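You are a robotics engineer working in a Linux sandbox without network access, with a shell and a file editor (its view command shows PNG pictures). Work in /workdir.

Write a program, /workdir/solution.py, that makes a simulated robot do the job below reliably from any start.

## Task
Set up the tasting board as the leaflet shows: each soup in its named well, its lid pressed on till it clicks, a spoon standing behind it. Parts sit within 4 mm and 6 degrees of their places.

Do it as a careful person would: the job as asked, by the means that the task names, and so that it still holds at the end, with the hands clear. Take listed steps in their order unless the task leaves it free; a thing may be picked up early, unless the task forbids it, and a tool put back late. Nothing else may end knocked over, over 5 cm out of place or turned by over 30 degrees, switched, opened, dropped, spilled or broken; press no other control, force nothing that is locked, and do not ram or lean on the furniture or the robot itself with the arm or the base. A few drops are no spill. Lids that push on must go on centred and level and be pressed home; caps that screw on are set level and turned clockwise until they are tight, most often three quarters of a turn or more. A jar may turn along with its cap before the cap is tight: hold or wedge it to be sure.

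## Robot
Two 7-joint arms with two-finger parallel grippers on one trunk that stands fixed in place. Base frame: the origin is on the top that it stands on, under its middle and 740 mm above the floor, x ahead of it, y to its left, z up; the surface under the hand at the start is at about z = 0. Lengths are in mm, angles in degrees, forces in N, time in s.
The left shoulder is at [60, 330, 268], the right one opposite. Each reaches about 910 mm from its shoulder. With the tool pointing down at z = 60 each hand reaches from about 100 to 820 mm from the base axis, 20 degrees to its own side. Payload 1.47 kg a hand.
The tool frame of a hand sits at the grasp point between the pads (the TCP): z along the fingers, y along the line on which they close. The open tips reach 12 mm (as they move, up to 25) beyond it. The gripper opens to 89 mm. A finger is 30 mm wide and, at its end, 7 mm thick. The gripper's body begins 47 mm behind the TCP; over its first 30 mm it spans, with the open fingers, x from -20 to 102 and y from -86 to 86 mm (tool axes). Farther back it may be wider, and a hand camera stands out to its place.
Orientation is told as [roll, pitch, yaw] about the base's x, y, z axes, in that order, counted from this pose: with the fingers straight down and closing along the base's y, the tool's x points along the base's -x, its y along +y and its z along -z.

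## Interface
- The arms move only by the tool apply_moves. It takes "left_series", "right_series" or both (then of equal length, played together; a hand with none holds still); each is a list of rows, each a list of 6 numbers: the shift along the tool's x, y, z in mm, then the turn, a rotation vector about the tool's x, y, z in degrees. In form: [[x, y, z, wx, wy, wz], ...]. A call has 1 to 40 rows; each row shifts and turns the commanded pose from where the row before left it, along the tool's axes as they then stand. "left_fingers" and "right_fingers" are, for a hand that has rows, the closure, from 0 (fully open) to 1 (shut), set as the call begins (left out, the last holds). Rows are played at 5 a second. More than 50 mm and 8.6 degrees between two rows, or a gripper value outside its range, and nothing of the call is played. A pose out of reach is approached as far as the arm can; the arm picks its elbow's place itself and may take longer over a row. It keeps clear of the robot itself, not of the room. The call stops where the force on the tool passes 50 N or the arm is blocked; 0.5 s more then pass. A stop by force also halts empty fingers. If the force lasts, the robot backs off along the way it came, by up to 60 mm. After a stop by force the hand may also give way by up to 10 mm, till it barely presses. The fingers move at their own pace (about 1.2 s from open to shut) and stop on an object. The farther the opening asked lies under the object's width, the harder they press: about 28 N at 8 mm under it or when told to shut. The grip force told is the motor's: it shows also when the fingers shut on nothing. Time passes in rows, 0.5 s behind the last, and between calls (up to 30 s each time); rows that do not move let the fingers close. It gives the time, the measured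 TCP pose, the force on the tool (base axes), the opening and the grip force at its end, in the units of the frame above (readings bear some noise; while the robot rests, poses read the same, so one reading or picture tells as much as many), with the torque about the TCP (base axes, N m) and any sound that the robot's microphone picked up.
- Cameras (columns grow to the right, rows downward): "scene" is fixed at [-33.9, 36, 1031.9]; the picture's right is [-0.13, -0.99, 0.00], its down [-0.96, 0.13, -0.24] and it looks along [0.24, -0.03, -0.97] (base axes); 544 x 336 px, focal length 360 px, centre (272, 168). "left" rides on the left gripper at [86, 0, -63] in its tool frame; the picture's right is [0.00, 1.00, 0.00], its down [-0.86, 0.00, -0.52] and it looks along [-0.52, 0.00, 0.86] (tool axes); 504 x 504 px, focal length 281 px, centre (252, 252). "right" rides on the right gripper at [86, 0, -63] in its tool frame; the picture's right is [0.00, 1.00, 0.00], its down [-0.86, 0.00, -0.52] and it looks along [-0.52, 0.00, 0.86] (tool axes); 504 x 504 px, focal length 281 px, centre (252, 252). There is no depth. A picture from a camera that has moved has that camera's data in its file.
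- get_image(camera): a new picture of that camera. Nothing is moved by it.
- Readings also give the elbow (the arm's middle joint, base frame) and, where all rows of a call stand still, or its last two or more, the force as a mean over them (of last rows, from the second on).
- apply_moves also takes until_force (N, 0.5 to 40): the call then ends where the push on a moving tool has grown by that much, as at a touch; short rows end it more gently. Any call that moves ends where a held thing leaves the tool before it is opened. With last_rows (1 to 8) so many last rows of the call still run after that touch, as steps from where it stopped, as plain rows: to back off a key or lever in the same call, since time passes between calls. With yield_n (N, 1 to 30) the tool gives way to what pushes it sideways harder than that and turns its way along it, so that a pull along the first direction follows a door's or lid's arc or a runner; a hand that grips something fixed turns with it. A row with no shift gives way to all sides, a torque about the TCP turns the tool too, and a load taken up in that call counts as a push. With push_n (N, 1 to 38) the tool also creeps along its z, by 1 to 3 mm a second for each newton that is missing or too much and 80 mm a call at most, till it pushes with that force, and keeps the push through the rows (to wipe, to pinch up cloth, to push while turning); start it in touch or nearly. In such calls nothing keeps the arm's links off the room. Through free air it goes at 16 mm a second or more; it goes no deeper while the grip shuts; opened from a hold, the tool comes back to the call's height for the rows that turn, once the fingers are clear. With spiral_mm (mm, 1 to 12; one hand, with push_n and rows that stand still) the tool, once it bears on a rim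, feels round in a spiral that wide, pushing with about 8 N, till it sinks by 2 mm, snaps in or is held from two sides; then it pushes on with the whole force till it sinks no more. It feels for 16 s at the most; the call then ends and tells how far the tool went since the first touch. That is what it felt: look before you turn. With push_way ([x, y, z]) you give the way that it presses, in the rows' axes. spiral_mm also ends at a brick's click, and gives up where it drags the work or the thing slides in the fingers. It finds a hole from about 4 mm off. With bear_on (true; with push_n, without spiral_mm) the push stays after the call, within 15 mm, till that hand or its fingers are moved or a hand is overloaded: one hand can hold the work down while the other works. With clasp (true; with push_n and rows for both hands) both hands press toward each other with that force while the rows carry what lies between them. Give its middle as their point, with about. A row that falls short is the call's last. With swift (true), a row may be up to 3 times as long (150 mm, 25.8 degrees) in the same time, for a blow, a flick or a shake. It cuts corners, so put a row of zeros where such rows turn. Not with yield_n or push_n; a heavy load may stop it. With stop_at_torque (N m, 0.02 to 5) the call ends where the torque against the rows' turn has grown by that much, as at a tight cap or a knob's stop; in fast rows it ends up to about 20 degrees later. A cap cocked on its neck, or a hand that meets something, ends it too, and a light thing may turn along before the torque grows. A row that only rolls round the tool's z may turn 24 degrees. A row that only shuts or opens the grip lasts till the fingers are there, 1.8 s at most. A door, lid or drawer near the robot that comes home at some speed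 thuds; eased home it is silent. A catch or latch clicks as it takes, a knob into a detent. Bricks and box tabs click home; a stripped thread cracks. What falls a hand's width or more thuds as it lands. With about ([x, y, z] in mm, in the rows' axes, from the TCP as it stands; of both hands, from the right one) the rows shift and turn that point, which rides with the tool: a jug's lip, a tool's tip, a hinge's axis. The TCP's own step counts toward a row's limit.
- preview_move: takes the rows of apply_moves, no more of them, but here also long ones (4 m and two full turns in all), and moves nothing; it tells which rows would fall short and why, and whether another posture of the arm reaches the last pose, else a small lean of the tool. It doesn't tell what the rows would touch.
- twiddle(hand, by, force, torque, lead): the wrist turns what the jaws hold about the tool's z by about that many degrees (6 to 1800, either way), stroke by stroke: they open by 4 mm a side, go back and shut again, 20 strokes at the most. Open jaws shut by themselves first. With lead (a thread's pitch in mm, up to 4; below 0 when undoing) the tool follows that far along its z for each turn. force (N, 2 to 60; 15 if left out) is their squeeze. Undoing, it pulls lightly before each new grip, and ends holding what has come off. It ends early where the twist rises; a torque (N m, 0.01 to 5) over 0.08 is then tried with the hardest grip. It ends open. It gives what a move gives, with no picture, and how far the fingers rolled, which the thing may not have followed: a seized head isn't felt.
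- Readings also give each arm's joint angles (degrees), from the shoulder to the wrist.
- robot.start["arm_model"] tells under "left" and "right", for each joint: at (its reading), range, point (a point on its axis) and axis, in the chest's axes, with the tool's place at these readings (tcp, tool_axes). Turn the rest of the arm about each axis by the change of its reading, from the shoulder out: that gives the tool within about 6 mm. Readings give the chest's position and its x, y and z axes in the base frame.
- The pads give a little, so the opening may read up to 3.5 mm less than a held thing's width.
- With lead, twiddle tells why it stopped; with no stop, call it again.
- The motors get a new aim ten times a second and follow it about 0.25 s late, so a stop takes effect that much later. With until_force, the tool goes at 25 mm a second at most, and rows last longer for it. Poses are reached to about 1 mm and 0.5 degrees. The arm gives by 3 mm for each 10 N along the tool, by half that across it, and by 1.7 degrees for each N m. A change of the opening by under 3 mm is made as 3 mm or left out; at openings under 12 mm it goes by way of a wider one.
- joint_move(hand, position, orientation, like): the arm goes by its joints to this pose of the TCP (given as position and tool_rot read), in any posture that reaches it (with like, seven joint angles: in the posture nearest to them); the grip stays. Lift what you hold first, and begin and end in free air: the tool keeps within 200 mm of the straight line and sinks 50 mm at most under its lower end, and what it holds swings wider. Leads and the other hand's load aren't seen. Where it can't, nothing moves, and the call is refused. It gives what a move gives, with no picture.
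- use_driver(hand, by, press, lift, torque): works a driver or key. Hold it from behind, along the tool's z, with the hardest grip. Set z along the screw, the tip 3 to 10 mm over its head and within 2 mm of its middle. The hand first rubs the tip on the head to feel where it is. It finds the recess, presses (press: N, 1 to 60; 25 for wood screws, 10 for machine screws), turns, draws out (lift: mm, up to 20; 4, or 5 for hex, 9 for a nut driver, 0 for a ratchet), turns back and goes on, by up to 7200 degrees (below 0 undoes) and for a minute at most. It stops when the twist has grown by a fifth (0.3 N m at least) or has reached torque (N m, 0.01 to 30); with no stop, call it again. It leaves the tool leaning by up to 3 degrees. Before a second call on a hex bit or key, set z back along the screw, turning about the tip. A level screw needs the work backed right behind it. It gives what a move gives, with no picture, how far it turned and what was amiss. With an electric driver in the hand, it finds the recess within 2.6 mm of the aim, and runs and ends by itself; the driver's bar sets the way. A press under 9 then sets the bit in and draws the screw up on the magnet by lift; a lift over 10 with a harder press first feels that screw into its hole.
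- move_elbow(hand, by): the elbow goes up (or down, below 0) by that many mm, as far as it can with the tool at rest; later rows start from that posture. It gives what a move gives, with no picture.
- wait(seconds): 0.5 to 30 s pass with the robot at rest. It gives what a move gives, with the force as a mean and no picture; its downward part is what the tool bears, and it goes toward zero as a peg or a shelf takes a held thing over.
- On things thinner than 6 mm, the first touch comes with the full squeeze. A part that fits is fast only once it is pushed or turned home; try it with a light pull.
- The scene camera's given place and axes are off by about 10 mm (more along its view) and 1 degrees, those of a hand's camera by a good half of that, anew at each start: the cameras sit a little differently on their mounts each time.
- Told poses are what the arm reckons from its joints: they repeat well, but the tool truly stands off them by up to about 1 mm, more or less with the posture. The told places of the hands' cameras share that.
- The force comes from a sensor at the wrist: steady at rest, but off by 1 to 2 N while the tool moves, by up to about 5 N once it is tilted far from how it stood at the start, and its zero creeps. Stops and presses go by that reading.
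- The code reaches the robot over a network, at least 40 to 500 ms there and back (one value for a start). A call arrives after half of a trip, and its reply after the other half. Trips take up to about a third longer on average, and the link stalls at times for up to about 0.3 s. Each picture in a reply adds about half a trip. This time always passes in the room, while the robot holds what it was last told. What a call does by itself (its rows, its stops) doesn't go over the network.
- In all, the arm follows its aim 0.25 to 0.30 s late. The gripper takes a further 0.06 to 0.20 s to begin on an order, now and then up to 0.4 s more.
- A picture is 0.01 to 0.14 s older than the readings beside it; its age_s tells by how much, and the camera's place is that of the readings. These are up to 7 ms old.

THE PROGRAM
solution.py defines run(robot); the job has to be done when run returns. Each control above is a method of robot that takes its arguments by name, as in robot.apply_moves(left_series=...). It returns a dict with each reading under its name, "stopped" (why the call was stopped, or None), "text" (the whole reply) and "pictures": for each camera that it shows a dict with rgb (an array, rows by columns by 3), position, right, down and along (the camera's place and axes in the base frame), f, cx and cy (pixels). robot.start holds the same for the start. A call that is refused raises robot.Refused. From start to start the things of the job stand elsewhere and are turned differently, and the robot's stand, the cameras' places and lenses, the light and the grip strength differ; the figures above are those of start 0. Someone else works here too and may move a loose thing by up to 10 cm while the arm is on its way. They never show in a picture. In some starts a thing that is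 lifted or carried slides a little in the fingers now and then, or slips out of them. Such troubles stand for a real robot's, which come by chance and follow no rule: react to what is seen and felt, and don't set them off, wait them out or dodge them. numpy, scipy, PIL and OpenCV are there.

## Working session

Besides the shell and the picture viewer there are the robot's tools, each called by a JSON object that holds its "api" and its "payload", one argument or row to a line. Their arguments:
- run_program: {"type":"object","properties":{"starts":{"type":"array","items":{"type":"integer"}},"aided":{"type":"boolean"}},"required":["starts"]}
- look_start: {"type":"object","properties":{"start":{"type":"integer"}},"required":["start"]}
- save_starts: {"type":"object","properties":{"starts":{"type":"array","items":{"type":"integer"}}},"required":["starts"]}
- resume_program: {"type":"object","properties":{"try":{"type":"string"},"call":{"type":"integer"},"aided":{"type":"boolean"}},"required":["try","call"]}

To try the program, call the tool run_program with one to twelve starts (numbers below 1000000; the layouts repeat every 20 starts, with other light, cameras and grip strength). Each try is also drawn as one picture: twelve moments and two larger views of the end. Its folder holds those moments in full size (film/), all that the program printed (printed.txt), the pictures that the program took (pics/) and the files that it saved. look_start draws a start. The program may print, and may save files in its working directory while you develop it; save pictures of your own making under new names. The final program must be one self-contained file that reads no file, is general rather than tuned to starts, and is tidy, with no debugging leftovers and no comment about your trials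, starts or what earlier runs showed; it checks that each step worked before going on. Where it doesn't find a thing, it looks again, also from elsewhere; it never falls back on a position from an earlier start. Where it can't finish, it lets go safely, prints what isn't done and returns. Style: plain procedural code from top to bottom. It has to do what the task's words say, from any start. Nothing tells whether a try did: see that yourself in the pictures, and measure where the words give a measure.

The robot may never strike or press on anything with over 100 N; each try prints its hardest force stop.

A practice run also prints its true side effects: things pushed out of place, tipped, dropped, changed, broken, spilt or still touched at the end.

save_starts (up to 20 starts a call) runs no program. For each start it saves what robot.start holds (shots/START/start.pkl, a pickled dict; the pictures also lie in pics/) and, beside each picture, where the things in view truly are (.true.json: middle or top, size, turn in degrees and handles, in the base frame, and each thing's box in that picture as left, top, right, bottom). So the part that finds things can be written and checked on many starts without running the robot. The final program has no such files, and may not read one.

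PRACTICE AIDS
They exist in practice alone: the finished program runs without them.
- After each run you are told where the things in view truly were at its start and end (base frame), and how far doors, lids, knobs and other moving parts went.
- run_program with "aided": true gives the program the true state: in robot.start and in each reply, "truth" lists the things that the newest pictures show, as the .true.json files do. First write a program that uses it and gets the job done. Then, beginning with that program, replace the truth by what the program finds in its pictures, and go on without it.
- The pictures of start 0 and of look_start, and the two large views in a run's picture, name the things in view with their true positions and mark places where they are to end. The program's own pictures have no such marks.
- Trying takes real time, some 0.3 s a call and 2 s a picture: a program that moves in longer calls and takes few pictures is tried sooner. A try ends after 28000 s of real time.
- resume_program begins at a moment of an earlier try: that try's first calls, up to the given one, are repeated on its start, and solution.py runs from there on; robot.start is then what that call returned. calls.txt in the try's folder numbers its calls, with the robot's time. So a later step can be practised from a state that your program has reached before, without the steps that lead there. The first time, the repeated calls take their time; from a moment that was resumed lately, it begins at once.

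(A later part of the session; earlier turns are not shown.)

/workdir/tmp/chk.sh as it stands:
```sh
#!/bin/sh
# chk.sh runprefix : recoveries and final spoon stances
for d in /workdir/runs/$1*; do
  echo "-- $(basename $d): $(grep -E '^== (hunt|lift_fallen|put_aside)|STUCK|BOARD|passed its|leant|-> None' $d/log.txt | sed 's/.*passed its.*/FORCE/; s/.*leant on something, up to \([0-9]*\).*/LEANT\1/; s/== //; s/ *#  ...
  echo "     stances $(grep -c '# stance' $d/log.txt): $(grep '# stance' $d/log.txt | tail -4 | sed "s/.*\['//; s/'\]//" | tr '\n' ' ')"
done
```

{"api": "run_program", "payload": {
  "starts": [55,64,65,66,67,68,69,70,71,72],
  "aided": true
}}

```text
start 55: the program ran to its end; ended at 631 s after 432 calls; force stops 0; side effects: none; picture: runs/050_start55/film.png
truly, at the start (base frame, mm): tomato soup sample middle [207.0, 201.0, 23.0], turned 150.0 degrees; tasting spoon middle [459.0, -330.0, 52.0], turned -93.0 degrees; tasting spoon middle [457.0, -374.0, 52.0], turned -93.0 degrees; tasting spoon middle [455.0, -418.0, 52.0], turned -93.0 degrees; tasting spoon middle [453.0, -462.0, 52.0], turned -93.0 degrees; dome lid middle [184.0, -271.0, 9.0], turned 69.0 degrees; dome lid middle [270.0, -270.0, 9.0], turned 94.0 degrees; dome lid middle [353.0, -302.0, 9.0], turned 92.0 degrees; dome lid middle [315.0, -429.0, 9.0], turned 111.0 degrees; leaflet middle [619.0, -55.0, 133.0], turned -94.0 degrees; napkin carton middle [683.0, 242.0, 58.0], turned -92.0 degrees; spoon block middle [456.0, -396.0, 11.0], turned -93.0 degrees; tasting board middle [369.0, -58.0, 12.0], turned -90.0 degrees; napkin carton middle [677.0, 302.0, 58.0], turned -88.0 degrees; napkin carton middle [677.0, 362.0, 58.0], turned -92.0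 degrees; spoon carton middle [677.0, -418.0, 58.0], turned -92.0 degrees
truly, at the end (base frame, mm): tomato soup sample middle [369.0, 62.0, 32.0], turned 151.0 degrees; split pea soup sample middle [369.0, -17.0, 32.0], turned 166.0 degrees; corn soup sample middle [369.0, -97.0, 32.0], turned -105.0 degrees; black bean soup sample middle [369.0, -178.0, 32.0], turned 64.0 degrees; dome lid middle [369.0, -178.0, 57.0], turned 112.0 degrees; dome lid middle [369.0, -97.0, 57.0], turned 168.0 degrees; dome lid middle [369.0, -17.0, 57.0], turned 77.0 degrees; dome lid middle [369.0, 62.0, 57.0], turned 109.0 degrees; spoon block middle [456.0, -396.0, 11.0], turned -93.0 degrees; spoon carton middle [677.0, -478.0, 58.0], turned -89.0 degrees; napkin carton middle [677.0, 362.0, 58.0], turned -92.0 degrees; napkin carton middle [677.0, 302.0, 58.0], turned -88.0 degrees; spoon carton middle [677.0, -418.0, 58.0], turned -92.0 degrees; spoon carton middle [683.0, -538.0, 58.0], turned -91.0 degrees; napkin carton middle [683.0, 422.0, 58.0], turned -88.0 degrees; napkin carton middle [683.0, 242.0, 58.0], turned -92.0 degrees
elbow 400 done 12 {}

start 64: the program ran to its end; ended at 1196 s after 631 calls; force stops 0; side effects: none; picture: runs/050_start64/film.png
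truly, at the start (base frame, mm): tomato soup sample middle [551.0, 342.0, 23.0], turned 120.0 degrees; split pea soup sample middle [381.0, 390.0, 23.0], turned -42.0 degrees; corn soup sample middle [242.0, 290.0, 23.0], turned 140.0 degrees; black bean soup sample middle [265.0, 153.0, 23.0], turned 93.0 degrees; tasting spoon middle [486.0, -220.0, 52.0], turned -85.0 degrees; tasting spoon middle [490.0, -264.0, 52.0], turned -85.0 degrees; tasting spoon middle [493.0, -308.0, 52.0], turned -85.0 degrees; tasting spoon middle [497.0, -351.0, 52.0], turned -85.0 degrees; dome lid middle [268.0, -110.0, 9.0], turned -156.0 degrees; dome lid middle [196.0, -195.0, 9.0], turned 86.0 degrees; dome lid middle [338.0, -212.0, 9.0], turned -107.0 degrees; dome lid middle [387.0, -332.0, 9.0], turned 73.0 degrees; spoon block middle [492.0, -286.0, 11.0], turned -85.0 degrees; tasting board middle [419.0, 42.0, 12.0], turned -90.0 degrees; leaflet middle [656.0, 22.0, 133.0], turned -97.0 degrees; spoon carton middle [733.0, -258.0, 58.0], turned -88.0 degrees
truly, at the end (base frame, mm): tomato soup sample middle [419.0, 163.0, 32.0], turned 121.0 degrees; split pea soup sample middle [419.0, 83.0, 32.0], turned -42.0 degrees; corn soup sample middle [419.0, 3.0, 32.0], turned 126.0 degrees; black bean soup sample middle [419.0, -77.0, 32.0], turned 102.0 degrees; tasting spoon middle [467.0, 165.0, 55.0], turned -89.0 degrees; tasting spoon middle [468.0, -75.0, 55.0], turned -89.0 degrees; dome lid middle [419.0, 83.0, 57.0], turned -142.0 degrees; dome lid middle [419.0, -77.0, 57.0], turned 86.0 degrees; dome lid middle [419.0, 163.0, 57.0], turned -93.0 degrees; dome lid middle [419.0, 3.0, 57.0], turned 73.0 degrees; spoon block middle [492.0, -286.0, 11.0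], turned -85.0 degrees
elbow 384 done 12 {}

start 65: the program ran to its end; ended at 580 s after 383 calls; force stops 0; side effects: none; picture: runs/050_start65/film.png
truly, at the start (base frame, mm): tomato soup sample middle [268.0, 285.0, 23.0], turned 123.0 degrees; split pea soup sample middle [447.0, 307.0, 23.0], turned 159.0 degrees; corn soup sample middle [422.0, 444.0, 23.0], turned 9.0 degrees; black bean soup sample middle [280.0, 382.0, 23.0], turned -34.0 degrees; tasting spoon middle [428.0, -200.0, 52.0], turned -84.0 degrees; tasting spoon middle [433.0, -243.0, 52.0], turned -84.0 degrees; tasting spoon middle [438.0, -287.0, 52.0], turned -84.0 degrees; tasting spoon middle [443.0, -331.0, 52.0], turned -84.0 degrees; dome lid middle [233.0, -108.0, 9.0], turned 77.0 degrees; dome lid middle [180.0, -285.0, 9.0], turned 76.0 degrees; dome lid middle [342.0, -205.0, 9.0], turned 116.0 degrees; dome lid middle [321.0, -307.0, 9.0], turned 72.0 degrees; leaflet middle [611.0, 27.0, 133.0], turned -94.0 degrees; tasting board middle [369.0, 42.0, 12.0], turned -90.0 degrees; spoon block middle [435.0, -265.0, 11.0], turned -84.0 degrees; napkin carton middle [683.0, 342.0, 58.0], turned -92.0 degrees
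truly, at the end (base frame, mm): tomato soup sample middle [368.0, 163.0, 32.0], turned -159.0 degrees; split pea soup sample middle [368.0, 83.0, 32.0], turned 160.0 degrees; corn soup sample middle [368.0, 3.0, 32.0], turned 8.0 degrees; black bean soup sample middle [369.0, -77.0, 32.0], turned -49.0 degrees; tasting spoon middle [418.0, 162.0, 55.0], turned -89.0 degrees; tasting spoon middle [418.0, 82.0, 55.0], turned -90.0 degrees; tasting spoon middle [417.0, 2.0, 55.0], turned -89.0 degrees; tasting spoon middle [418.0, -78.0, 55.0], turned -91.0 degrees; dome lid middle [368.0, 83.0, 57.0], turned 16.0 degrees; dome lid middle [369.0, -77.0, 57.0], turned 120.0 degrees; dome lid middle [368.0, 3.0, 57.0], turned 58.0 degrees; dome lid middle [368.0, 163.0, 57.0], turned 71.0 degrees; spoon block middle [435.0, -265.0, 11.0], turned -84.0 degrees; napkin carton middle [677.0, 462.0, 58.0], turned -92.0 degrees; spoon carton middle [677.0, -378.0, 58.0], turned -89.0 degrees; napkin carton middle [677.0, 402.0, 58.0], turned -88.0 degrees
elbow 429 done 12 {}

start 66: the program ran to its end; ended at 623 s after 380 calls; force stops 0; side effects: none; picture: runs/050_start66/film.png
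truly, at the start (base frame, mm): tomato soup sample middle [446.0, 307.0, 23.0], turned -106.0 degrees; corn soup sample middle [310.0, 271.0, 23.0], turned 78.0 degrees; black bean soup sample middle [523.0, 197.0, 23.0], turned -88.0 degrees; tasting spoon middle [529.0, -161.0, 52.0], turned -91.0 degrees; tasting spoon middle [529.0, -205.0, 52.0], turned -91.0 degrees; tasting spoon middle [528.0, -249.0, 52.0], turned -91.0 degrees; tasting spoon middle [527.0, -293.0, 52.0], turned -91.0 degrees; dome lid middle [244.0, -129.0, 9.0], turned 73.0 degrees; dome lid middle [188.0, -242.0, 9.0], turned -94.0 degrees; dome lid middle [393.0, -125.0, 9.0], turned 69.0 degrees; dome lid middle [365.0, -217.0, 9.0], turned 65.0 degrees; spoon block middle [528.0, -227.0, 11.0], turned -91.0 degrees; tasting board middle [419.0, 92.0, 12.0], turned -90.0 degrees; spoon carton middle [733.0, -208.0, 58.0], turned -88.0 degrees; leaflet middle [674.0, 87.0, 133.0], turned -93.0 degrees; spoon carton middle [727.0, -268.0, 58.0], turned -91.0 degrees
truly, at the end (base frame, mm): tomato soup sample middle [418.0, 213.0, 32.0], turned -45.0 degrees; split pea soup sample middle [418.0, 133.0, 32.0], turned 127.0 degrees; corn soup sample middle [419.0, 53.0, 32.0], turned 78.0 degrees; black bean soup sample middle [419.0, -27.0, 32.0], turned -134.0 degrees; tasting spoon middle [469.0, 212.0, 55.0], turned -90.0 degrees; tasting spoon middle [469.0, 132.0, 55.0], turned -91.0 degrees; tasting spoon middle [468.0, 53.0, 55.0], turned -90.0 degrees; tasting spoon middle [468.0, -25.0, 55.0], turned -91.0 degrees; dome lid middle [418.0, 213.0, 57.0], turned 72.0 degrees; dome lid middle [419.0, -27.0, 57.0], turned -49.0 degrees; dome lid middle [419.0, 53.0, 57.0],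 turned 69.0 degrees; dome lid middle [418.0, 133.0, 57.0], turned 65.0 degrees; spoon block middle [528.0, -227.0, 11.0], turned -91.0 degrees
elbow 264 done 12 {}

start 67: the program ran to its end; ended at 542 s after 366 calls; force stops 0; side effects: none; picture: runs/050_start67/film.png
truly, at the start (base frame, mm): tomato soup sample middle [216.0, 283.0, 23.0], turned -92.0 degrees; split pea soup sample middle [202.0, -17.0, 23.0], turned -46.0 degrees; corn soup sample middle [360.0, 258.0, 23.0], turned -37.0 degrees; black bean soup sample middle [455.0, 291.0, 23.0], turned 171.0 degrees; tasting spoon middle [504.0, -210.0, 52.0], turned -85.0 degrees; tasting spoon middle [508.0, -254.0, 52.0], turned -85.0 degrees; tasting spoon middle [512.0, -297.0, 52.0], turned -85.0 degrees; tasting spoon middle [516.0, -341.0, 52.0], turned -85.0 degrees; dome lid middle [277.0, -171.0, 9.0], turned 71.0 degrees; dome lid middle [284.0, -274.0, 9.0], turned 69.0 degrees; dome lid middle [401.0, -270.0, 9.0], turned 87.0 degrees; dome lid middle [369.0, -376.0, 9.0], turned 159.0 degrees; tasting board middle [419.0, -8.0, 12.0], turned -90.0 degrees; spoon block middle [510.0, -275.0, 11.0], turned -85.0 degrees; leaflet middle [663.0, -24.0, 133.0], turned -92.0 degrees
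truly, at the end (base frame, mm): tomato soup sample middle [418.0, 112.0, 32.0], turned -35.0 degrees; split pea soup sample middle [418.0, 33.0, 32.0], turned -45.0 degrees; corn soup sample middle [419.0, -47.0, 32.0], turned -37.0 degrees; black bean soup sample middle [418.0, -127.0, 32.0], turned 171.0 degrees; tasting spoon middle [468.0, 113.0, 55.0], turned -90.0 degrees; tasting spoon middle [469.0, 33.0, 55.0], turned -90.0 degrees; tasting spoon middle [468.0, -48.0, 55.0], turned -90.0 degrees; tasting spoon middle [469.0, -127.0, 55.0], turned -90.0 degrees; dome lid middle [418.0, 33.0, 57.0], turned 27.0 degrees; dome lid middle [418.0, -127.0, 57.0], turned 159.0 degrees; dome lid middle [419.0, -47.0, 57.0], turned 42.0 degrees; dome lid middle [418.0, 112.0, 57.0], turned 159.0 degrees; spoon block middle [510.0, -275.0, 11.0], turned -85.0 degrees
elbow 340 done 12 {}

start 68: the program ran to its end; ended at 911 s after 497 calls; force stops 0; side effects: none; picture: runs/050_start68/film.png
truly, at the start (base frame, mm): tomato soup sample middle [219.0, 148.0, 23.0], turned -96.0 degrees; split pea soup sample middle [279.0, 486.0, 23.0], turned 144.0 degrees; corn soup sample middle [357.0, 335.0, 23.0], turned -116.0 degrees; black bean soup sample middle [196.0, 237.0, 23.0], turned -28.0 degrees; tasting spoon middle [636.0, -140.0, 52.0], turned -115.0 degrees; tasting spoon middle [618.0, -180.0, 52.0], turned -115.0 degrees; tasting spoon middle [600.0, -220.0, 52.0], turned -115.0 degrees; tasting spoon middle [581.0, -260.0, 52.0], turned -115.0 degrees; dome lid middle [432.0, -131.0, 9.0], turned 126.0 degrees; dome lid middle [324.0, -257.0, 9.0], turned 12.0 degrees; leaflet middle [616.0, 133.0, 133.0], turned -89.0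 degrees; tasting board middle [419.0, 92.0, 12.0], turned -90.0 degrees; spoon block middle [609.0, -200.0, 11.0], turned -115.0 degrees; spoon carton middle [733.0, -208.0, 58.0], turned -88.0 degrees; spoon carton middle [727.0, -268.0, 58.0], turned -92.0 degrees; spoon carton middle [727.0, -328.0, 58.0], turned -89.0 degrees
truly, at the end (base frame, mm): tomato soup sample middle [419.0, 213.0, 32.0], turned -52.0 degrees; split pea soup sample middle [418.0, 133.0, 32.0], turned 99.0 degrees; corn soup sample middle [419.0, 53.0, 32.0], turned -115.0 degrees; black bean soup sample middle [418.0, -27.0, 32.0], turned -27.0 degrees; dome lid middle [418.0, -27.0, 57.0], turned 106.0 degrees; dome lid middle [419.0, 53.0, 57.0], turned 129.0 degrees; dome lid middle [418.0, 133.0, 57.0], turned 12.0 degrees; spoon block middle [609.0, -200.0, 11.0], turned -115.0 degrees
elbow 357 done 12 {}

start 69: the program ran to its end; ended at 1047 s after 526 calls; force stops 0; side effects: none; picture: runs/050_start69/film.png
truly, at the start (base frame, mm): tomato soup sample middle [250.0, 74.0, 23.0], turned 83.0 degrees; split pea soup sample middle [501.0, 487.0, 23.0], turned 153.0 degrees; corn soup sample middle [217.0, 337.0, 23.0], turned -101.0 degrees; black bean soup sample middle [372.0, 348.0, 23.0], turned -134.0 degrees; tasting spoon middle [501.0, -119.0, 52.0], turned -100.0 degrees; tasting spoon middle [493.0, -163.0, 52.0], turned -100.0 degrees; tasting spoon middle [485.0, -206.0, 52.0], turned -100.0 degrees; tasting spoon middle [477.0, -249.0, 52.0], turned -100.0 degrees; dome lid middle [233.0, -72.0, 9.0], turned 118.0 degrees; dome lid middle [269.0, -194.0, 9.0], turned 92.0 degrees; dome lid middle [378.0, -144.0, 9.0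], turned 97.0 degrees; dome lid middle [369.0, -272.0, 9.0], turned 75.0 degrees; spoon block middle [489.0, -184.0, 11.0], turned -100.0 degrees; tasting board middle [419.0, 92.0, 12.0], turned -90.0 degrees; leaflet middle [645.0, 105.0, 133.0], turned -91.0 degrees; spoon carton middle [733.0, -208.0, 58.0], turned -88.0 degrees
truly, at the end (base frame, mm): tomato soup sample middle [419.0, 213.0, 32.0], turned 49.0 degrees; split pea soup sample middle [419.0, 133.0, 32.0], turned -96.0 degrees; corn soup sample middle [419.0, 53.0, 32.0], turned -101.0 degrees; black bean soup sample middle [418.0, -27.0, 32.0], turned -135.0 degrees; tasting spoon middle [468.0, 212.0, 55.0], turned -90.0 degrees; tasting spoon middle [468.0, 53.0, 55.0], turned -90.0 degrees; tasting spoon middle [469.0, -27.0, 55.0], turned -92.0 degrees; dome lid middle [419.0, 213.0, 57.0], turned 122.0 degrees; dome lid middle [419.0, 133.0, 57.0], turned 92.0 degrees; dome lid middle [419.0, 53.0, 57.0], turned 97.0 degrees; dome lid middle [418.0, -27.0, 57.0], turned 29.0 degrees; spoon block middle [489.0, -184.0, 11.0], turned -100.0 degrees
elbow 397 done 12 {}

start 70: the program ran to its end; ended at 514 s after 351 calls; force stops 0; side effects: none; picture: runs/050_start70/film.png
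truly, at the start (base frame, mm): tomato soup sample middle [162.0, 59.0, 23.0], turned -99.0 degrees; corn soup sample middle [130.0, 207.0, 23.0], turned -89.0 degrees; black bean soup sample middle [223.0, 299.0, 23.0], turned -40.0 degrees; tasting spoon middle [499.0, -278.0, 52.0], turned -80.0 degrees; tasting spoon middle [506.0, -321.0, 52.0], turned -80.0 degrees; tasting spoon middle [514.0, -364.0, 52.0], turned -80.0 degrees; dome lid middle [238.0, -240.0, 9.0], turned 112.0 degrees; dome lid middle [169.0, -329.0, 9.0], turned 103.0 degrees; dome lid middle [392.0, -260.0, 9.0], turned 77.0 degrees; dome lid middle [303.0, -373.0, 9.0], turned 58.0 degrees; leaflet middle [600.0, 21.0, 133.0], turned -88.0 degrees; tasting board middle [369.0, -8.0, 12.0], turned -90.0 degrees; napkin carton middle [683.0, 292.0, 58.0], turned -92.0 degrees; napkin carton middle [677.0, 352.0, 58.0], turned -88.0 degrees; napkin carton middle [677.0, 412.0, 58.0], turned -92.0 degrees
truly, at the end (base frame, mm): tomato soup sample middle [368.0, 112.0, 32.0], turned -99.0 degrees; split pea soup sample middle [368.0, 32.0, 32.0], turned 85.0 degrees; corn soup sample middle [369.0, -48.0, 32.0], turned -89.0 degrees; black bean soup sample middle [369.0, -128.0, 32.0], turned -66.0 degrees; tasting spoon middle [418.0, 32.0, 55.0], turned -90.0 degrees; tasting spoon middle [420.0, 111.0, 55.0], turned -87.0 degrees; dome lid middle [369.0, -48.0, 57.0], turned 113.0 degrees; dome lid middle [369.0, -128.0, 57.0], turned 159.0 degrees; dome lid middle [368.0, 32.0, 57.0], turned 80.0 degrees; dome lid middle [368.0, 112.0, 57.0], turned 58.0 degrees; spoon block middle [503.0, -299.0, 11.0], turned -80.0 degrees; spoon carton middle [677.0, -428.0, 58.0], turned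 -89.0 degrees; napkin carton middle [677.0, 412.0, 58.0], turned -92.0 degrees; spoon carton middle [677.0, -368.0, 58.0], turned -92.0 degrees; napkin carton middle [677.0, 352.0, 58.0], turned -88.0 degrees; napkin carton middle [683.0, 472.0, 58.0], turned -88.0 degrees
elbow 409 done 12 {}

start 71: the program ran to its end; ended at 586 s after 390 calls; force stops 0; side effects: none; picture: runs/050_start71/film.png
truly, at the start (base frame, mm): tomato soup sample middle [369.0, 309.0, 23.0], turned -120.0 degrees; split pea soup sample middle [438.0, 214.0, 23.0], turned 39.0 degrees; corn soup sample middle [474.0, 310.0, 23.0], turned -52.0 degrees; tasting spoon middle [472.0, -263.0, 52.0], turned -53.0 degrees; tasting spoon middle [498.0, -298.0, 52.0], turned -53.0 degrees; tasting spoon middle [525.0, -333.0, 52.0], turned -53.0 degrees; tasting spoon middle [551.0, -368.0, 52.0], turned -53.0 degrees; dome lid middle [244.0, -178.0, 9.0], turned 54.0 degrees; dome lid middle [204.0, -327.0, 9.0], turned 74.0 degrees; dome lid middle [343.0, -233.0, 9.0], turned -150.0 degrees; dome lid middle [360.0, -351.0, 9.0], turned 76.0 degrees; leaflet middle [607.0, 20.0, 133.0], turned -93.0 degrees; tasting board middle [419.0, -8.0, 12.0], turned -90.0 degrees; spoon block middle [511.0, -316.0, 11.0], turned -53.0 degrees; napkin carton middle [733.0, 292.0, 58.0], turned -92.0 degrees; spoon carton middle [733.0, -308.0, 58.0], turned -88.0 degrees
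truly, at the end (base frame, mm): tomato soup sample middle [418.0, 113.0, 32.0], turned -120.0 degrees; split pea soup sample middle [419.0, 33.0, 32.0], turned 39.0 degrees; corn soup sample middle [419.0, -47.0, 32.0], turned -52.0 degrees; black bean soup sample middle [419.0, -127.0, 32.0], turned 178.0 degrees; tasting spoon middle [468.0, 110.0, 55.0], turned -90.0 degrees; tasting spoon middle [469.0, 35.0, 55.0], turned -89.0 degrees; tasting spoon middle [468.0, -48.0, 55.0], turned -91.0 degrees; tasting spoon middle [469.0, -128.0, 55.0], turned -90.0 degrees; dome lid middle [418.0, 113.0, 57.0], turned 54.0 degrees; dome lid middle [419.0, -127.0, 57.0], turned 139.0 degrees; dome lid middle [419.0, 33.0, 57.0], turned -150.0 degrees; dome lid middle [419.0, -47.0, 57.0], turned 175.0 degrees; spoon block middle [511.0, -316.0, 11.0], turned -53.0 degrees
elbow 353 done 12 {}

start 72: the program ran to its end; ended at 596 s after 345 calls; force stops 0; side effects: none; picture: runs/050_start72/film.png
truly, at the start (base frame, mm): tomato soup sample middle [132.0, 205.0, 23.0], turned -31.0 degrees; split pea soup sample middle [299.0, 397.0, 23.0], turned 158.0 degrees; corn soup sample middle [254.0, 312.0, 23.0], turned -38.0 degrees; black bean soup sample middle [258.0, 87.0, 23.0], turned 11.0 degrees; tasting spoon middle [450.0, -154.0, 52.0], turned -74.0 degrees; tasting spoon middle [462.0, -197.0, 52.0], turned -74.0 degrees; tasting spoon middle [474.0, -239.0, 52.0], turned -74.0 degrees; tasting spoon middle [486.0, -281.0, 52.0], turned -74.0 degrees; dome lid middle [142.0, -123.0, 9.0], turned 61.0 degrees; dome lid middle [209.0, -260.0, 9.0], turned 48.0 degrees; dome lid middle [367.0, -137.0, 9.0], turned 78.0 degrees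; dome lid middle [344.0, -235.0, 9.0], turned 78.0 degrees; leaflet middle [562.0, 128.0, 133.0], turned -85.0 degrees; tasting board middle [369.0, 92.0, 12.0], turned -90.0 degrees; spoon block middle [468.0, -218.0, 11.0], turned -74.0 degrees; spoon carton middle [683.0, -208.0, 58.0], turned -88.0 degrees
truly, at the end (base frame, mm): tomato soup sample middle [369.0, 213.0, 32.0], turned -107.0 degrees; split pea soup sample middle [368.0, 132.0, 32.0], turned 158.0 degrees; corn soup sample middle [369.0, 53.0, 32.0], turned -67.0 degrees; black bean soup sample middle [369.0, -27.0, 32.0], turned 55.0 degrees; tasting spoon middle [418.0, 214.0, 55.0], turned -89.0 degrees; tasting spoon middle [418.0, 133.0, 55.0], turned -90.0 degrees; tasting spoon middle [416.0, 53.0, 55.0], turned -90.0 degrees; tasting spoon middle [418.0, -28.0, 55.0], turned -90.0 degrees; dome lid middle [368.0, 132.0, 57.0], turned 105.0 degrees; dome lid middle [369.0, -27.0, 57.0], turned 80.0 degrees; dome lid middle [369.0, 53.0, 57.0], turned 47.0 degrees; dome lid middle [369.0, 213.0, 57.0], turned 78.0 degrees; spoon block middle [468.0, -218.0, 11.0], turned -74.0 degrees; spoon carton middle [677.0, -328.0, 58.0], turned -89.0 degrees; spoon carton middle [677.0, -268.0, 58.0], turned -91.0 degrees; spoon carton middle [683.0, -388.0, 58.0], turned -91.0 degrees
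elbow 356 done 12 {}
```

```bash
cd /workdir && cp -r src src_v8 && sh tmp/chk.sh 050; grep -h "# tip" runs/050*/log.txt | head -50
```

```text
-- 050_start55: 
     stances 20: T2 Y-1[-1.0, 2.0] T3 Y2[-3.0, 0.0] T0 Y-1[0.0, 0.0] T2 Y2[-2.0, 1.0] 
-- 050_start64: hunt cup -120;BOARD;hunt spoon -120;BOARD;lift_fallen spoon -120;put_aside right;hunt spoon -120;BOARD;lift_fallen spoon -120;put_aside right;hunt spoon -120;BOARD;lift_fallen spoon -120;put_aside left;hunt spoon -120;BOARD;lift_fallen spoon -120;
     stances 18: T3 Y1[-2.0, 2.0] T0 Y1[-1.0, 0.0] T0 Y1[-1.0, -1.0] T3 Y1[-1.0, 2.0] 
-- 050_start65: hunt cup 120;BOARD;
     stances 16: T0 Y1[-1.0, 0.0] T0 Y0[-1.0, 0.0] T0 Y1[-2.0, 0.0] T0 Y-1[-1.0, 0.0] 
-- 050_start66: unseen-cup;
     stances 14: T1 Y0[0.0, -1.0] T1 Y-1[0.0, -1.0] T0 Y0[-1.0, 0.0] T3 Y-1[-1.0, 2.0] 
-- 050_start67: 
     stances 13: T0 Y0[-1.0, 0.0] T0 Y0[0.0, 0.0] T0 Y0[-1.0, -1.0] T0 Y0[0.0, 0.0] 
-- 050_start68: 2 unseen-cup;# STUCK it may still lean or stand turned;
     stances 23: T0 Y-2[-1.0, 1.0] T0 Y1[-1.0, 0.0] T3 Y-1[-3.0, -1.0] T0 Y-2[0.0, 1.0] 
-- 050_start69: hunt cup 120;BOARD;hunt cup 120;BOARD;lift_fallen cup 120;put_aside left;hunt cup 120;BOARD;hunt cup 40;BOARD;lift_fallen cup 40;put_aside left;hunt cup 40;BOARD;
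     stances 14: T0 Y0[-1.0, -1.0] T0 Y-1[0.0, 0.0] T0 Y0[-1.0, 0.0] T0 Y-2[0.0, 0.0] 
-- 050_start70: unseen-cup;
     stances 9: T2 Y3[1.0, -1.0] T0 Y0[-1.0, 0.0] T0 Y0[-2.0, 0.0] T0 Y0[-1.0, 0.0] 
-- 050_start71: unseen-lid;
     stances 15: T3 Y0[-1.0, -2.0] T3 Y1[0.0, 3.0] T1 Y-1[-1.0, 0.0] T0 Y0[0.0, 0.0] 
-- 050_start72: 
     stances 10: T1 Y1[-1.0, 1.0] T0 Y0[-1.0, 0.0] T2 Y0[-3.0, 0.0] T0 Y0[-1.0, -1.0] 
   # tip [-0.1  0.3  0.6] hole [ 9.1 -0.7]
   # tip [-1.2 -0.1 -0.1] hole [9.5 0.8]
   # tip [-0.7 -0.4  0.3] hole [9.5 0.6]
   # tip [ 0.1 -0.   0.5] hole [ 8.8 -0.9]
   # tip [ 0.2 -1.5 -0.2] hole [ 9.7 -0.2]
   # tip [-0.1 -0.5  0.3] hole [ 8.8 -0.5]
   # tip [ 0.1 -0.6 -0.4] hole [9.2 0.3]
   # tip [-0.1 -1.6  0.7] hole [9.8 0.9]
   # tip [-0.7  0.1  1.4] hole [ 7.8 -0.5]
   # tip [-2.1  0.1  0.1] hole [9.3 2.3]
   # tip [-0.4 -0.2  0.1] hole [8.2 0.2]
   # tip [-9.7 -0.2 23.8] hole [ 8.8 10.4]
   # tip [-0.4 -0.5  0.3] hole [9.5 0.3]
   # tip [ 0.1 -0.3 -0.1] hole [8.9 0.5]
   # tip [-0.7 -1.   0.8] hole [9.  1.4]
   # tip [-0.4 -0.5  0. ] hole [9.3 1.7]
   # tip [-0.8 -0.2  0.5] hole [9.  1.8]
   # tip [ 0.  -0.4  0.2] hole [10.1 -0.3]
   # tip [-0.7 -0.7 -0. ] hole [8.9 0.9]
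   # tip [-1.2 -0.6  0.8] hole [9.6 1.2]
   # tip [-1.2  0.7 -0.1] hole [8.3 0.2]
   # tip [-0.7  1.  -0.4] hole [7.9 0.7]
   # tip [0.2 0.4 0.7] hole [ 7.2 -0.3]
   # tip [ 0.8 -0.2  1.6] hole [7.7 0.4]
   # tip [ 0.1 -0.1  0.3] hole [ 9.2 -0.2]
   # tip [ 0.5 -0.5  0.5] hole [ 9.6 -0.3]
   # tip [-0.2  0.2  0.3] hole [9.  0.3]
   # tip [-0.7 -0.3  0.8] hole [8.6 0.6]
   # tip [-0.2  0.3  0.8] hole [ 8.8 -0.2]
   # tip [ 0.2 -0.3 -0.6] hole [ 9.1 -0.2]
   # tip [-0.1 -0.6  0.1] hole [ 9.4 -0.3]
   # tip [-0.1  0.1 -0.5] hole [ 8.8 -0.2]
   # tip [0.2 1.  0.2] hole [ 7.4 -0.8]
   # tip [ 0.6  0.4 -0.3] hole [ 7.7 -1.3]
   # tip [0.2 0.1 0. ] hole [ 9.  -0.4]
   # tip [ 0.9  0.3 -0.1] hole [ 8.4 -0.9]
   # tip [-0.5 -0.6  0.3] hole [10.   0.5]
   # tip [-0.8 -0.2 -0.3] hole [9.  0.5]
   # tip [-0.9 -0.9 -0.5] hole [9.6 1. ]
   # tip [-0.9 -0.5  0.1] hole [9.8 0.8]
```

```bash
cd /workdir && grep -E "# stance|== straighten|STUCK" runs/050_start68/log.txt | cut -c1-120; grep -n "== straighten" runs/050_start68/log.txt | head -3
```

```text
== straighten spoon 120
   # STUCK it may still lean or stand turned
== straighten spoon 40
   # stance [-1.9  1.6] -11.51 ['T3 Y-11[-3.0, 2.0]']
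   # stance [2.5 4. ] 0.06 ['T5 Y0[1.0, 3.0]']
   # stance [-3.2  6.3] 3.1 ['T8 Y3[-4.0, 5.0]']
   # stance [ 2.6 -1.8] 3.11 ['T3 Y2[1.0, -1.0]']
== straighten spoon -40
   # stance [-2.4  6.5] -0.71 ['T7 Y-1[-3.0, 5.0]']
   # stance [-2.3 -1.8] 0.08 ['T3 Y-1[-3.0, -1.0]']
== straighten spoon -120
   # stance [0.4 0.1] -9.75 ['T0 Y-10[0.0, 0.0]']
   # stance [-1.3  3.3] -0.87 ['T4 Y-1[-2.0, 3.0]']
   # stance [0.3 4. ] -1.24 ['T4 Y-1[0.0, 3.0]']
   # stance [-5.6  0.3] -2.04 ['T7 Y-3[-5.0, 0.0]']
   # stance [ 0.9 -3.1] -1.07 ['T3 Y-2[0.0, -2.0]']
== straighten spoon 120
   # stance [ 1.5 -5.4] -1.83 ['T7 Y-1[0.0, -4.0]']
   # stance [0.5 0.1] -2.25 ['T0 Y-2[-1.0, 1.0]']
== straighten spoon 40
   # stance [ 2.6 -1.8] 3.34 ['T3 Y2[1.0, -1.0]']
   # stance [ 0.7 -0.2] 1.0 ['T0 Y1[-1.0, 0.0]']
== straighten spoon -40
   # stance [-2.1 -1.7] 0.1 ['T3 Y-1[-3.0, -1.0]']
== straighten spoon -120
   # stance [ 1.1 -3.4] -1.8 ['T3 Y-2[0.0, -2.0]']
   # stance [-5.8 -0. ] -3.43 ['T7 Y-4[-5.0, 0.0]']
   # stance [ 0.3 -0.3] -2.01 ['T0 Y-2[0.0, 1.0]']
== straighten spoon 120
   # stance [0.3 0.2] -1.81 ['T0 Y-2[-1.0, 1.0]']
== straighten spoon 40
   # stance [ 0.9 -0.6] 0.72 ['T0 Y1[-1.0, 0.0]']
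== straighten spoon -40
   # stance [-2.3 -1.7] 0.2 ['T3 Y-1[-3.0, -1.0]']
== straighten spoon -120
   # stance [ 0.3 -0.2] -2.1 ['T0 Y-2[0.0, 1.0]']
435:== straighten spoon 120
485:== straighten spoon 40
520:== straighten spoon -40
```

View /workdir/runs/050_start68/film.png

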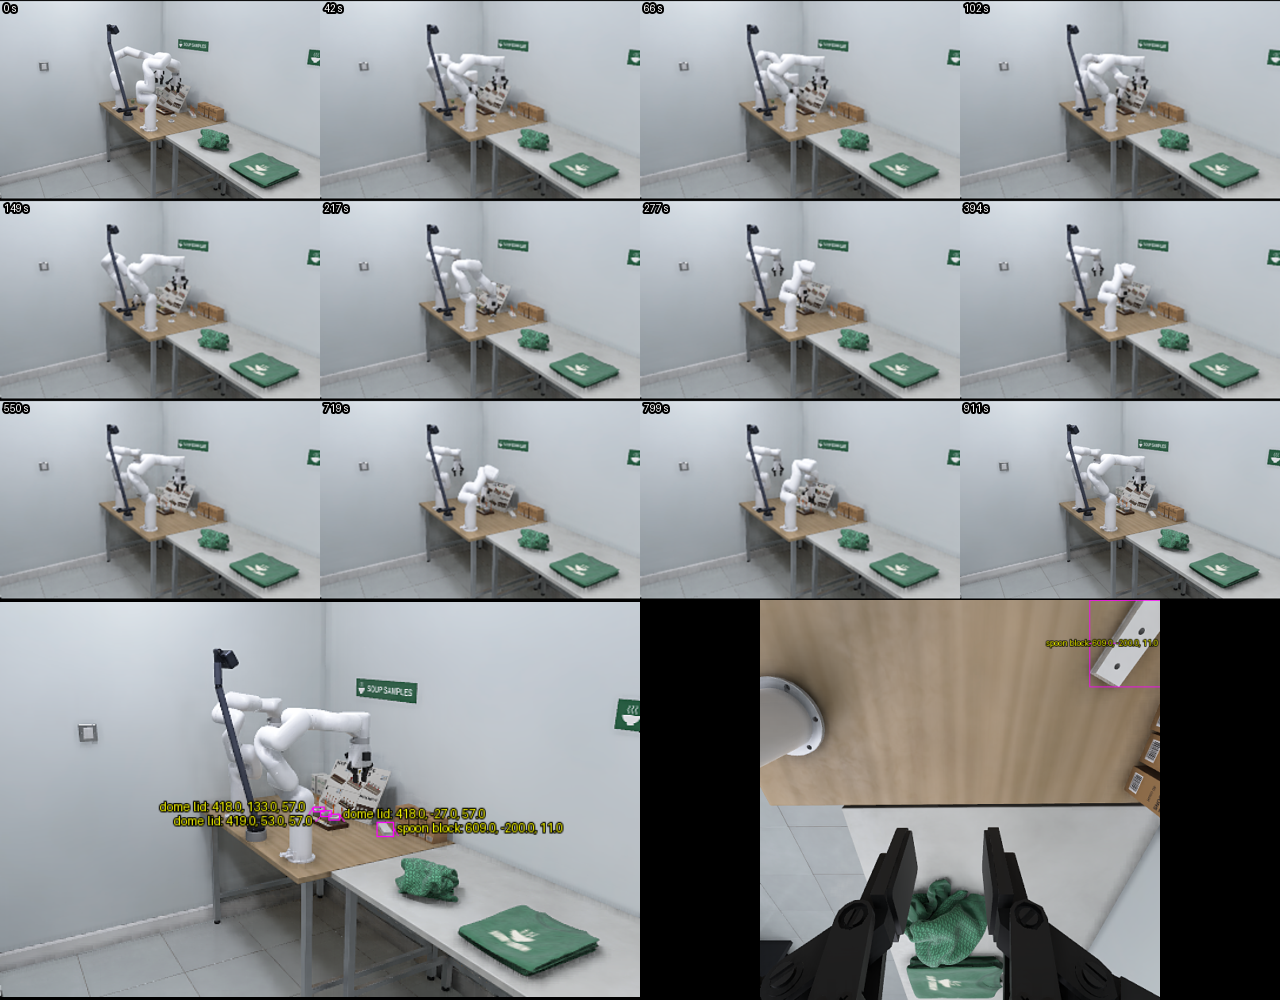

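```bash
cd /workdir && sed -n '425,446p;480,490p' runs/050_start68/log.txt | cut -c1-330
```

```text
   # tip [ 0.8 -0.2  1.6] hole [7.7 0.4]
308 r apply  [469.3, -26.9, 101.5] [0.0, -0.1, 89.5] F [0.3, -0.2, 0.5] w 5.6 q [16, 18, 21, 118, -9, 46, 133] t 479.9 
309 r apply {'until_force': 2.5} [468.8, -25.3, 99.6] [0.0, -0.1, 89.5] F [0.2, -0.3, 0.1] w 5.6 q [16, 18, 21, 118, -9, 46, 134] t 480.8 
310 r apply {'until_force': 2.5} [468.8, -26.7, 90.2] [0.0, -0.1, 89.5] F [0.0, -0.4, 0.0] w 5.6 q [17, 19, 21, 118, -10, 44, 134] t 481.9 
311 r apply {'until_force': 2.5} [469.3, -26.5, 84.0] [0.0, -0.1, 89.5] F [0.2, -0.5, 0.8] w 5.6 q [17, 20, 21, 118, -10, 43, 134] t 483.9 ['TOUCH']
   # seat [  0.5  -0.2 -13.9  -0.1  -0.2]
312 r apply {'right_fingers': 0.9} [469.3, -26.5, 84.0] [0.0, -0.1, 89.5] F [0.5, -0.4, 0.3] w 8.0 q [17, 20, 21, 118, -10, 43, 134] t 485.8 
313 r apply {'right_fingers': 0.71} [469.2, -26.4, 83.9] [0.0, -0.1, 89.5] F [0.1, -0.3, 0.3] w 26.0 q [17, 20, 21, 118, -10, 43, 134] t 487.1 
314 r apply  [469.1, -26.0, 140.5] [0.0, -0.2, 89.5] F [0.0, -0.5, 0.2] w 26.0 q [16, 14, 22, 116, -6, 51, 132] t 488.6 
315 r PIC spoon d[-0.1, -2.0, -85.5] z[9.0, 100.0] yaw-100.0 tilt0
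== straighten spoon 120
316 r apply {'right_fingers': 0.59} [468.6, 252.6, 149.7] [0.1, 0.0, 89.5] F [0.2, -0.2, -0.2] w 36.0 q [51, 68, 17, 25, -16, 88, 149] t 491.8 ['right hand out of reach, approached as far as the arm can: row 10 (row 10: the arm is stretched; short by 25.0 mm and 0.0 degrees)']
317 r apply  [467.7, 251.6, 159.2] [0.0, -0.1, 89.5] F [0.4, 0.0, 0.0] w 36.0 q [51, 67, 17, 25, -16, 89, 149] t 492.7 ['right hand out of reach, approached as far as the arm can: row 1 (row 1: the arm is stretched; short by 31.0 mm and 0.0 degrees)']
318 r joint  [349.9, -340.5, 330.4] [0.1, 0.1, -90.1] F [0.6, 0.1, 0.5] w 36.0 q [0, -37, -1, 133, -1, 84, -91] t 498.3 
319 r apply {'right_fingers': 0.59} [460.5, 257.0, 159.3] [-0.1, -0.2, 99.5] F [0.4, -0.1, -0.1] w 36.0 q [52, 70, 24, 20, -22, 91, 140] t 504.7 ['right hand out of reach, approached as far as the arm can: row 26 (row 26: the arm is stretched; short by 25.0 mm and 6.0 degrees)']
320 r apply  [459.5, 255.3, 169.2] [-0.2, -0.2, 99.5] F [0.0, -0.3, -0.1] w 36.0 q [51, 68, 24, 22, -22, 92, 140] t 505.9 ['right hand out of reach, approached as far as the arm can: row 1 (row 1: the arm is stretched; short by 21.0 mm and 0.0 degrees)']
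321 r joint  [350.3, -340.1, 329.6] [0.1, 0.0, -90.2] F [0.0, 0.3, 0.4] w 36.0 q [0, -37, -1, 133, -1, 84, -91] t 511.3 
322 r apply {'right_fingers': 0.59} [460.2, 256.8, 158.7] [-0.1, 0.0, 99.7] F [0.4, 0.0, 0.1] w 36.0 q [52, 70, 24, 19, -23, 92, 140] t 517.5 ['right hand out of reach, approached as far as the arm can: row 26 (row 26: the arm is stretched; short by 25.0 mm and 6.0 degrees)']
323 r apply  [458.8, 255.1, 169.1] [-0.2, 0.0, 99.6] F [0.0, -0.2, 0.5] w 36.0 q [51, 67, 23, 23, -22, 91, 140] t 518.6 ['right hand out of reach, approached as far as the arm can: row 1 (row 1: the arm is stretched; short by 21.0 mm and 0.0 degrees)']
324 r joint  [349.8, -340.1, 329.7] [0.1, -0.2, -89.8] F [0.3, -0.2, 0.1] w 36.0 q [0, -37, -1, 133, -1, 84, -91] t 524.0 
325 r apply {'right_fingers': 0.59} [461.5, 256.5, 160.9] [-0.1, -0.4, 99.5] F [0.6, -1.1, 0.8] w 36.0 q [52, 70, 23, 19, -22, 92, 140] t 530.2 ['right hand out of reach, approached as far as the arm can: row 26 (row 26: the arm is stretched; short by 25.0 mm and 6.0 degrees)']
326 r apply  [458.5, 255.8, 167.7] [0.0, -0.3, 99.6] F [0.4, -0.2, -0.3] w 36.0 q [52, 70, 23, 18, -22, 93, 140] t 531.4 ['right hand out of reach, approached as far as the arm can: row 1 (row 1: the arm is stretched; short by 20.0 mm and 0.0 degrees)']
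360 r joint  [349.7, -340.2, 329.9] [0.2, 0.0, -90.3] F [0.3, -0.3, 0.2] w 36.0 q [-1, -37, -1, 133, -1, 84, -91] t 676.5 
361 r apply {'right_fingers': 0.59} [459.8, 257.0, 159.0] [0.0, -0.3, 99.3] F [0.6, -0.4, -0.1] w 36.0 q [52, 70, 23, 19, -21, 92, 140] t 682.7 ['right hand out of reach, approached as far as the arm can: row 26 (row 26: the arm is stretched; short by 25.0 mm and 6.0 degrees)']
362 r apply  [458.7, 255.8, 168.4] [0.0, -0.2, 99.8] F [0.6, 0.0, 0.3] w 36.0 q [51, 68, 22, 22, -21, 91, 140] t 683.7 ['right hand out of reach, approached as far as the arm can: row 1 (row 1: the arm is stretched; short by 21.0 mm and 0.0 degrees)']
363 r joint  [350.0, -340.1, 330.5] [0.0, 0.2, -89.9] F [0.3, -0.3, 0.2] w 36.0 q [0, -37, -1, 133, 0, 84, -91] t 689.2 
   # STUCK it may still lean or stand turned
== straighten spoon 40
364 r apply {'right_fingers': 0.59} [466.8, 52.7, 149.1] [-0.1, 0.1, -90.0] F [0.4, -0.4, -0.1] w 36.0 q [20, 23, 26, 102, -12, 57, -39] t 692.5 
365 r PIC spoon d[-0.8, 4.3, -94.1] z[8.0, 101.0] yaw-91.0 tilt7
   # stance [-1.9  1.6] -11.51 ['T3 Y-11[-3.0, 2.0]']
366 r apply {'right_fingers': 0.59} [468.6, 133.2, 130.5] [-0.2, 0.1, -101.6] F [0.5, -0.4, 0.0] w 36.0 q [31, 36, 23, 86, -15, 61, -21] t 694.9 
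367 r apply {'until_force': 3} [469.9, 132.8, 94.1] [-0.2, 0.1, -101.6] F [0.3, -0.2, 0.1] w 36.0 q [31, 39, 22, 88, -16, 57, -20] t 697.2 
```

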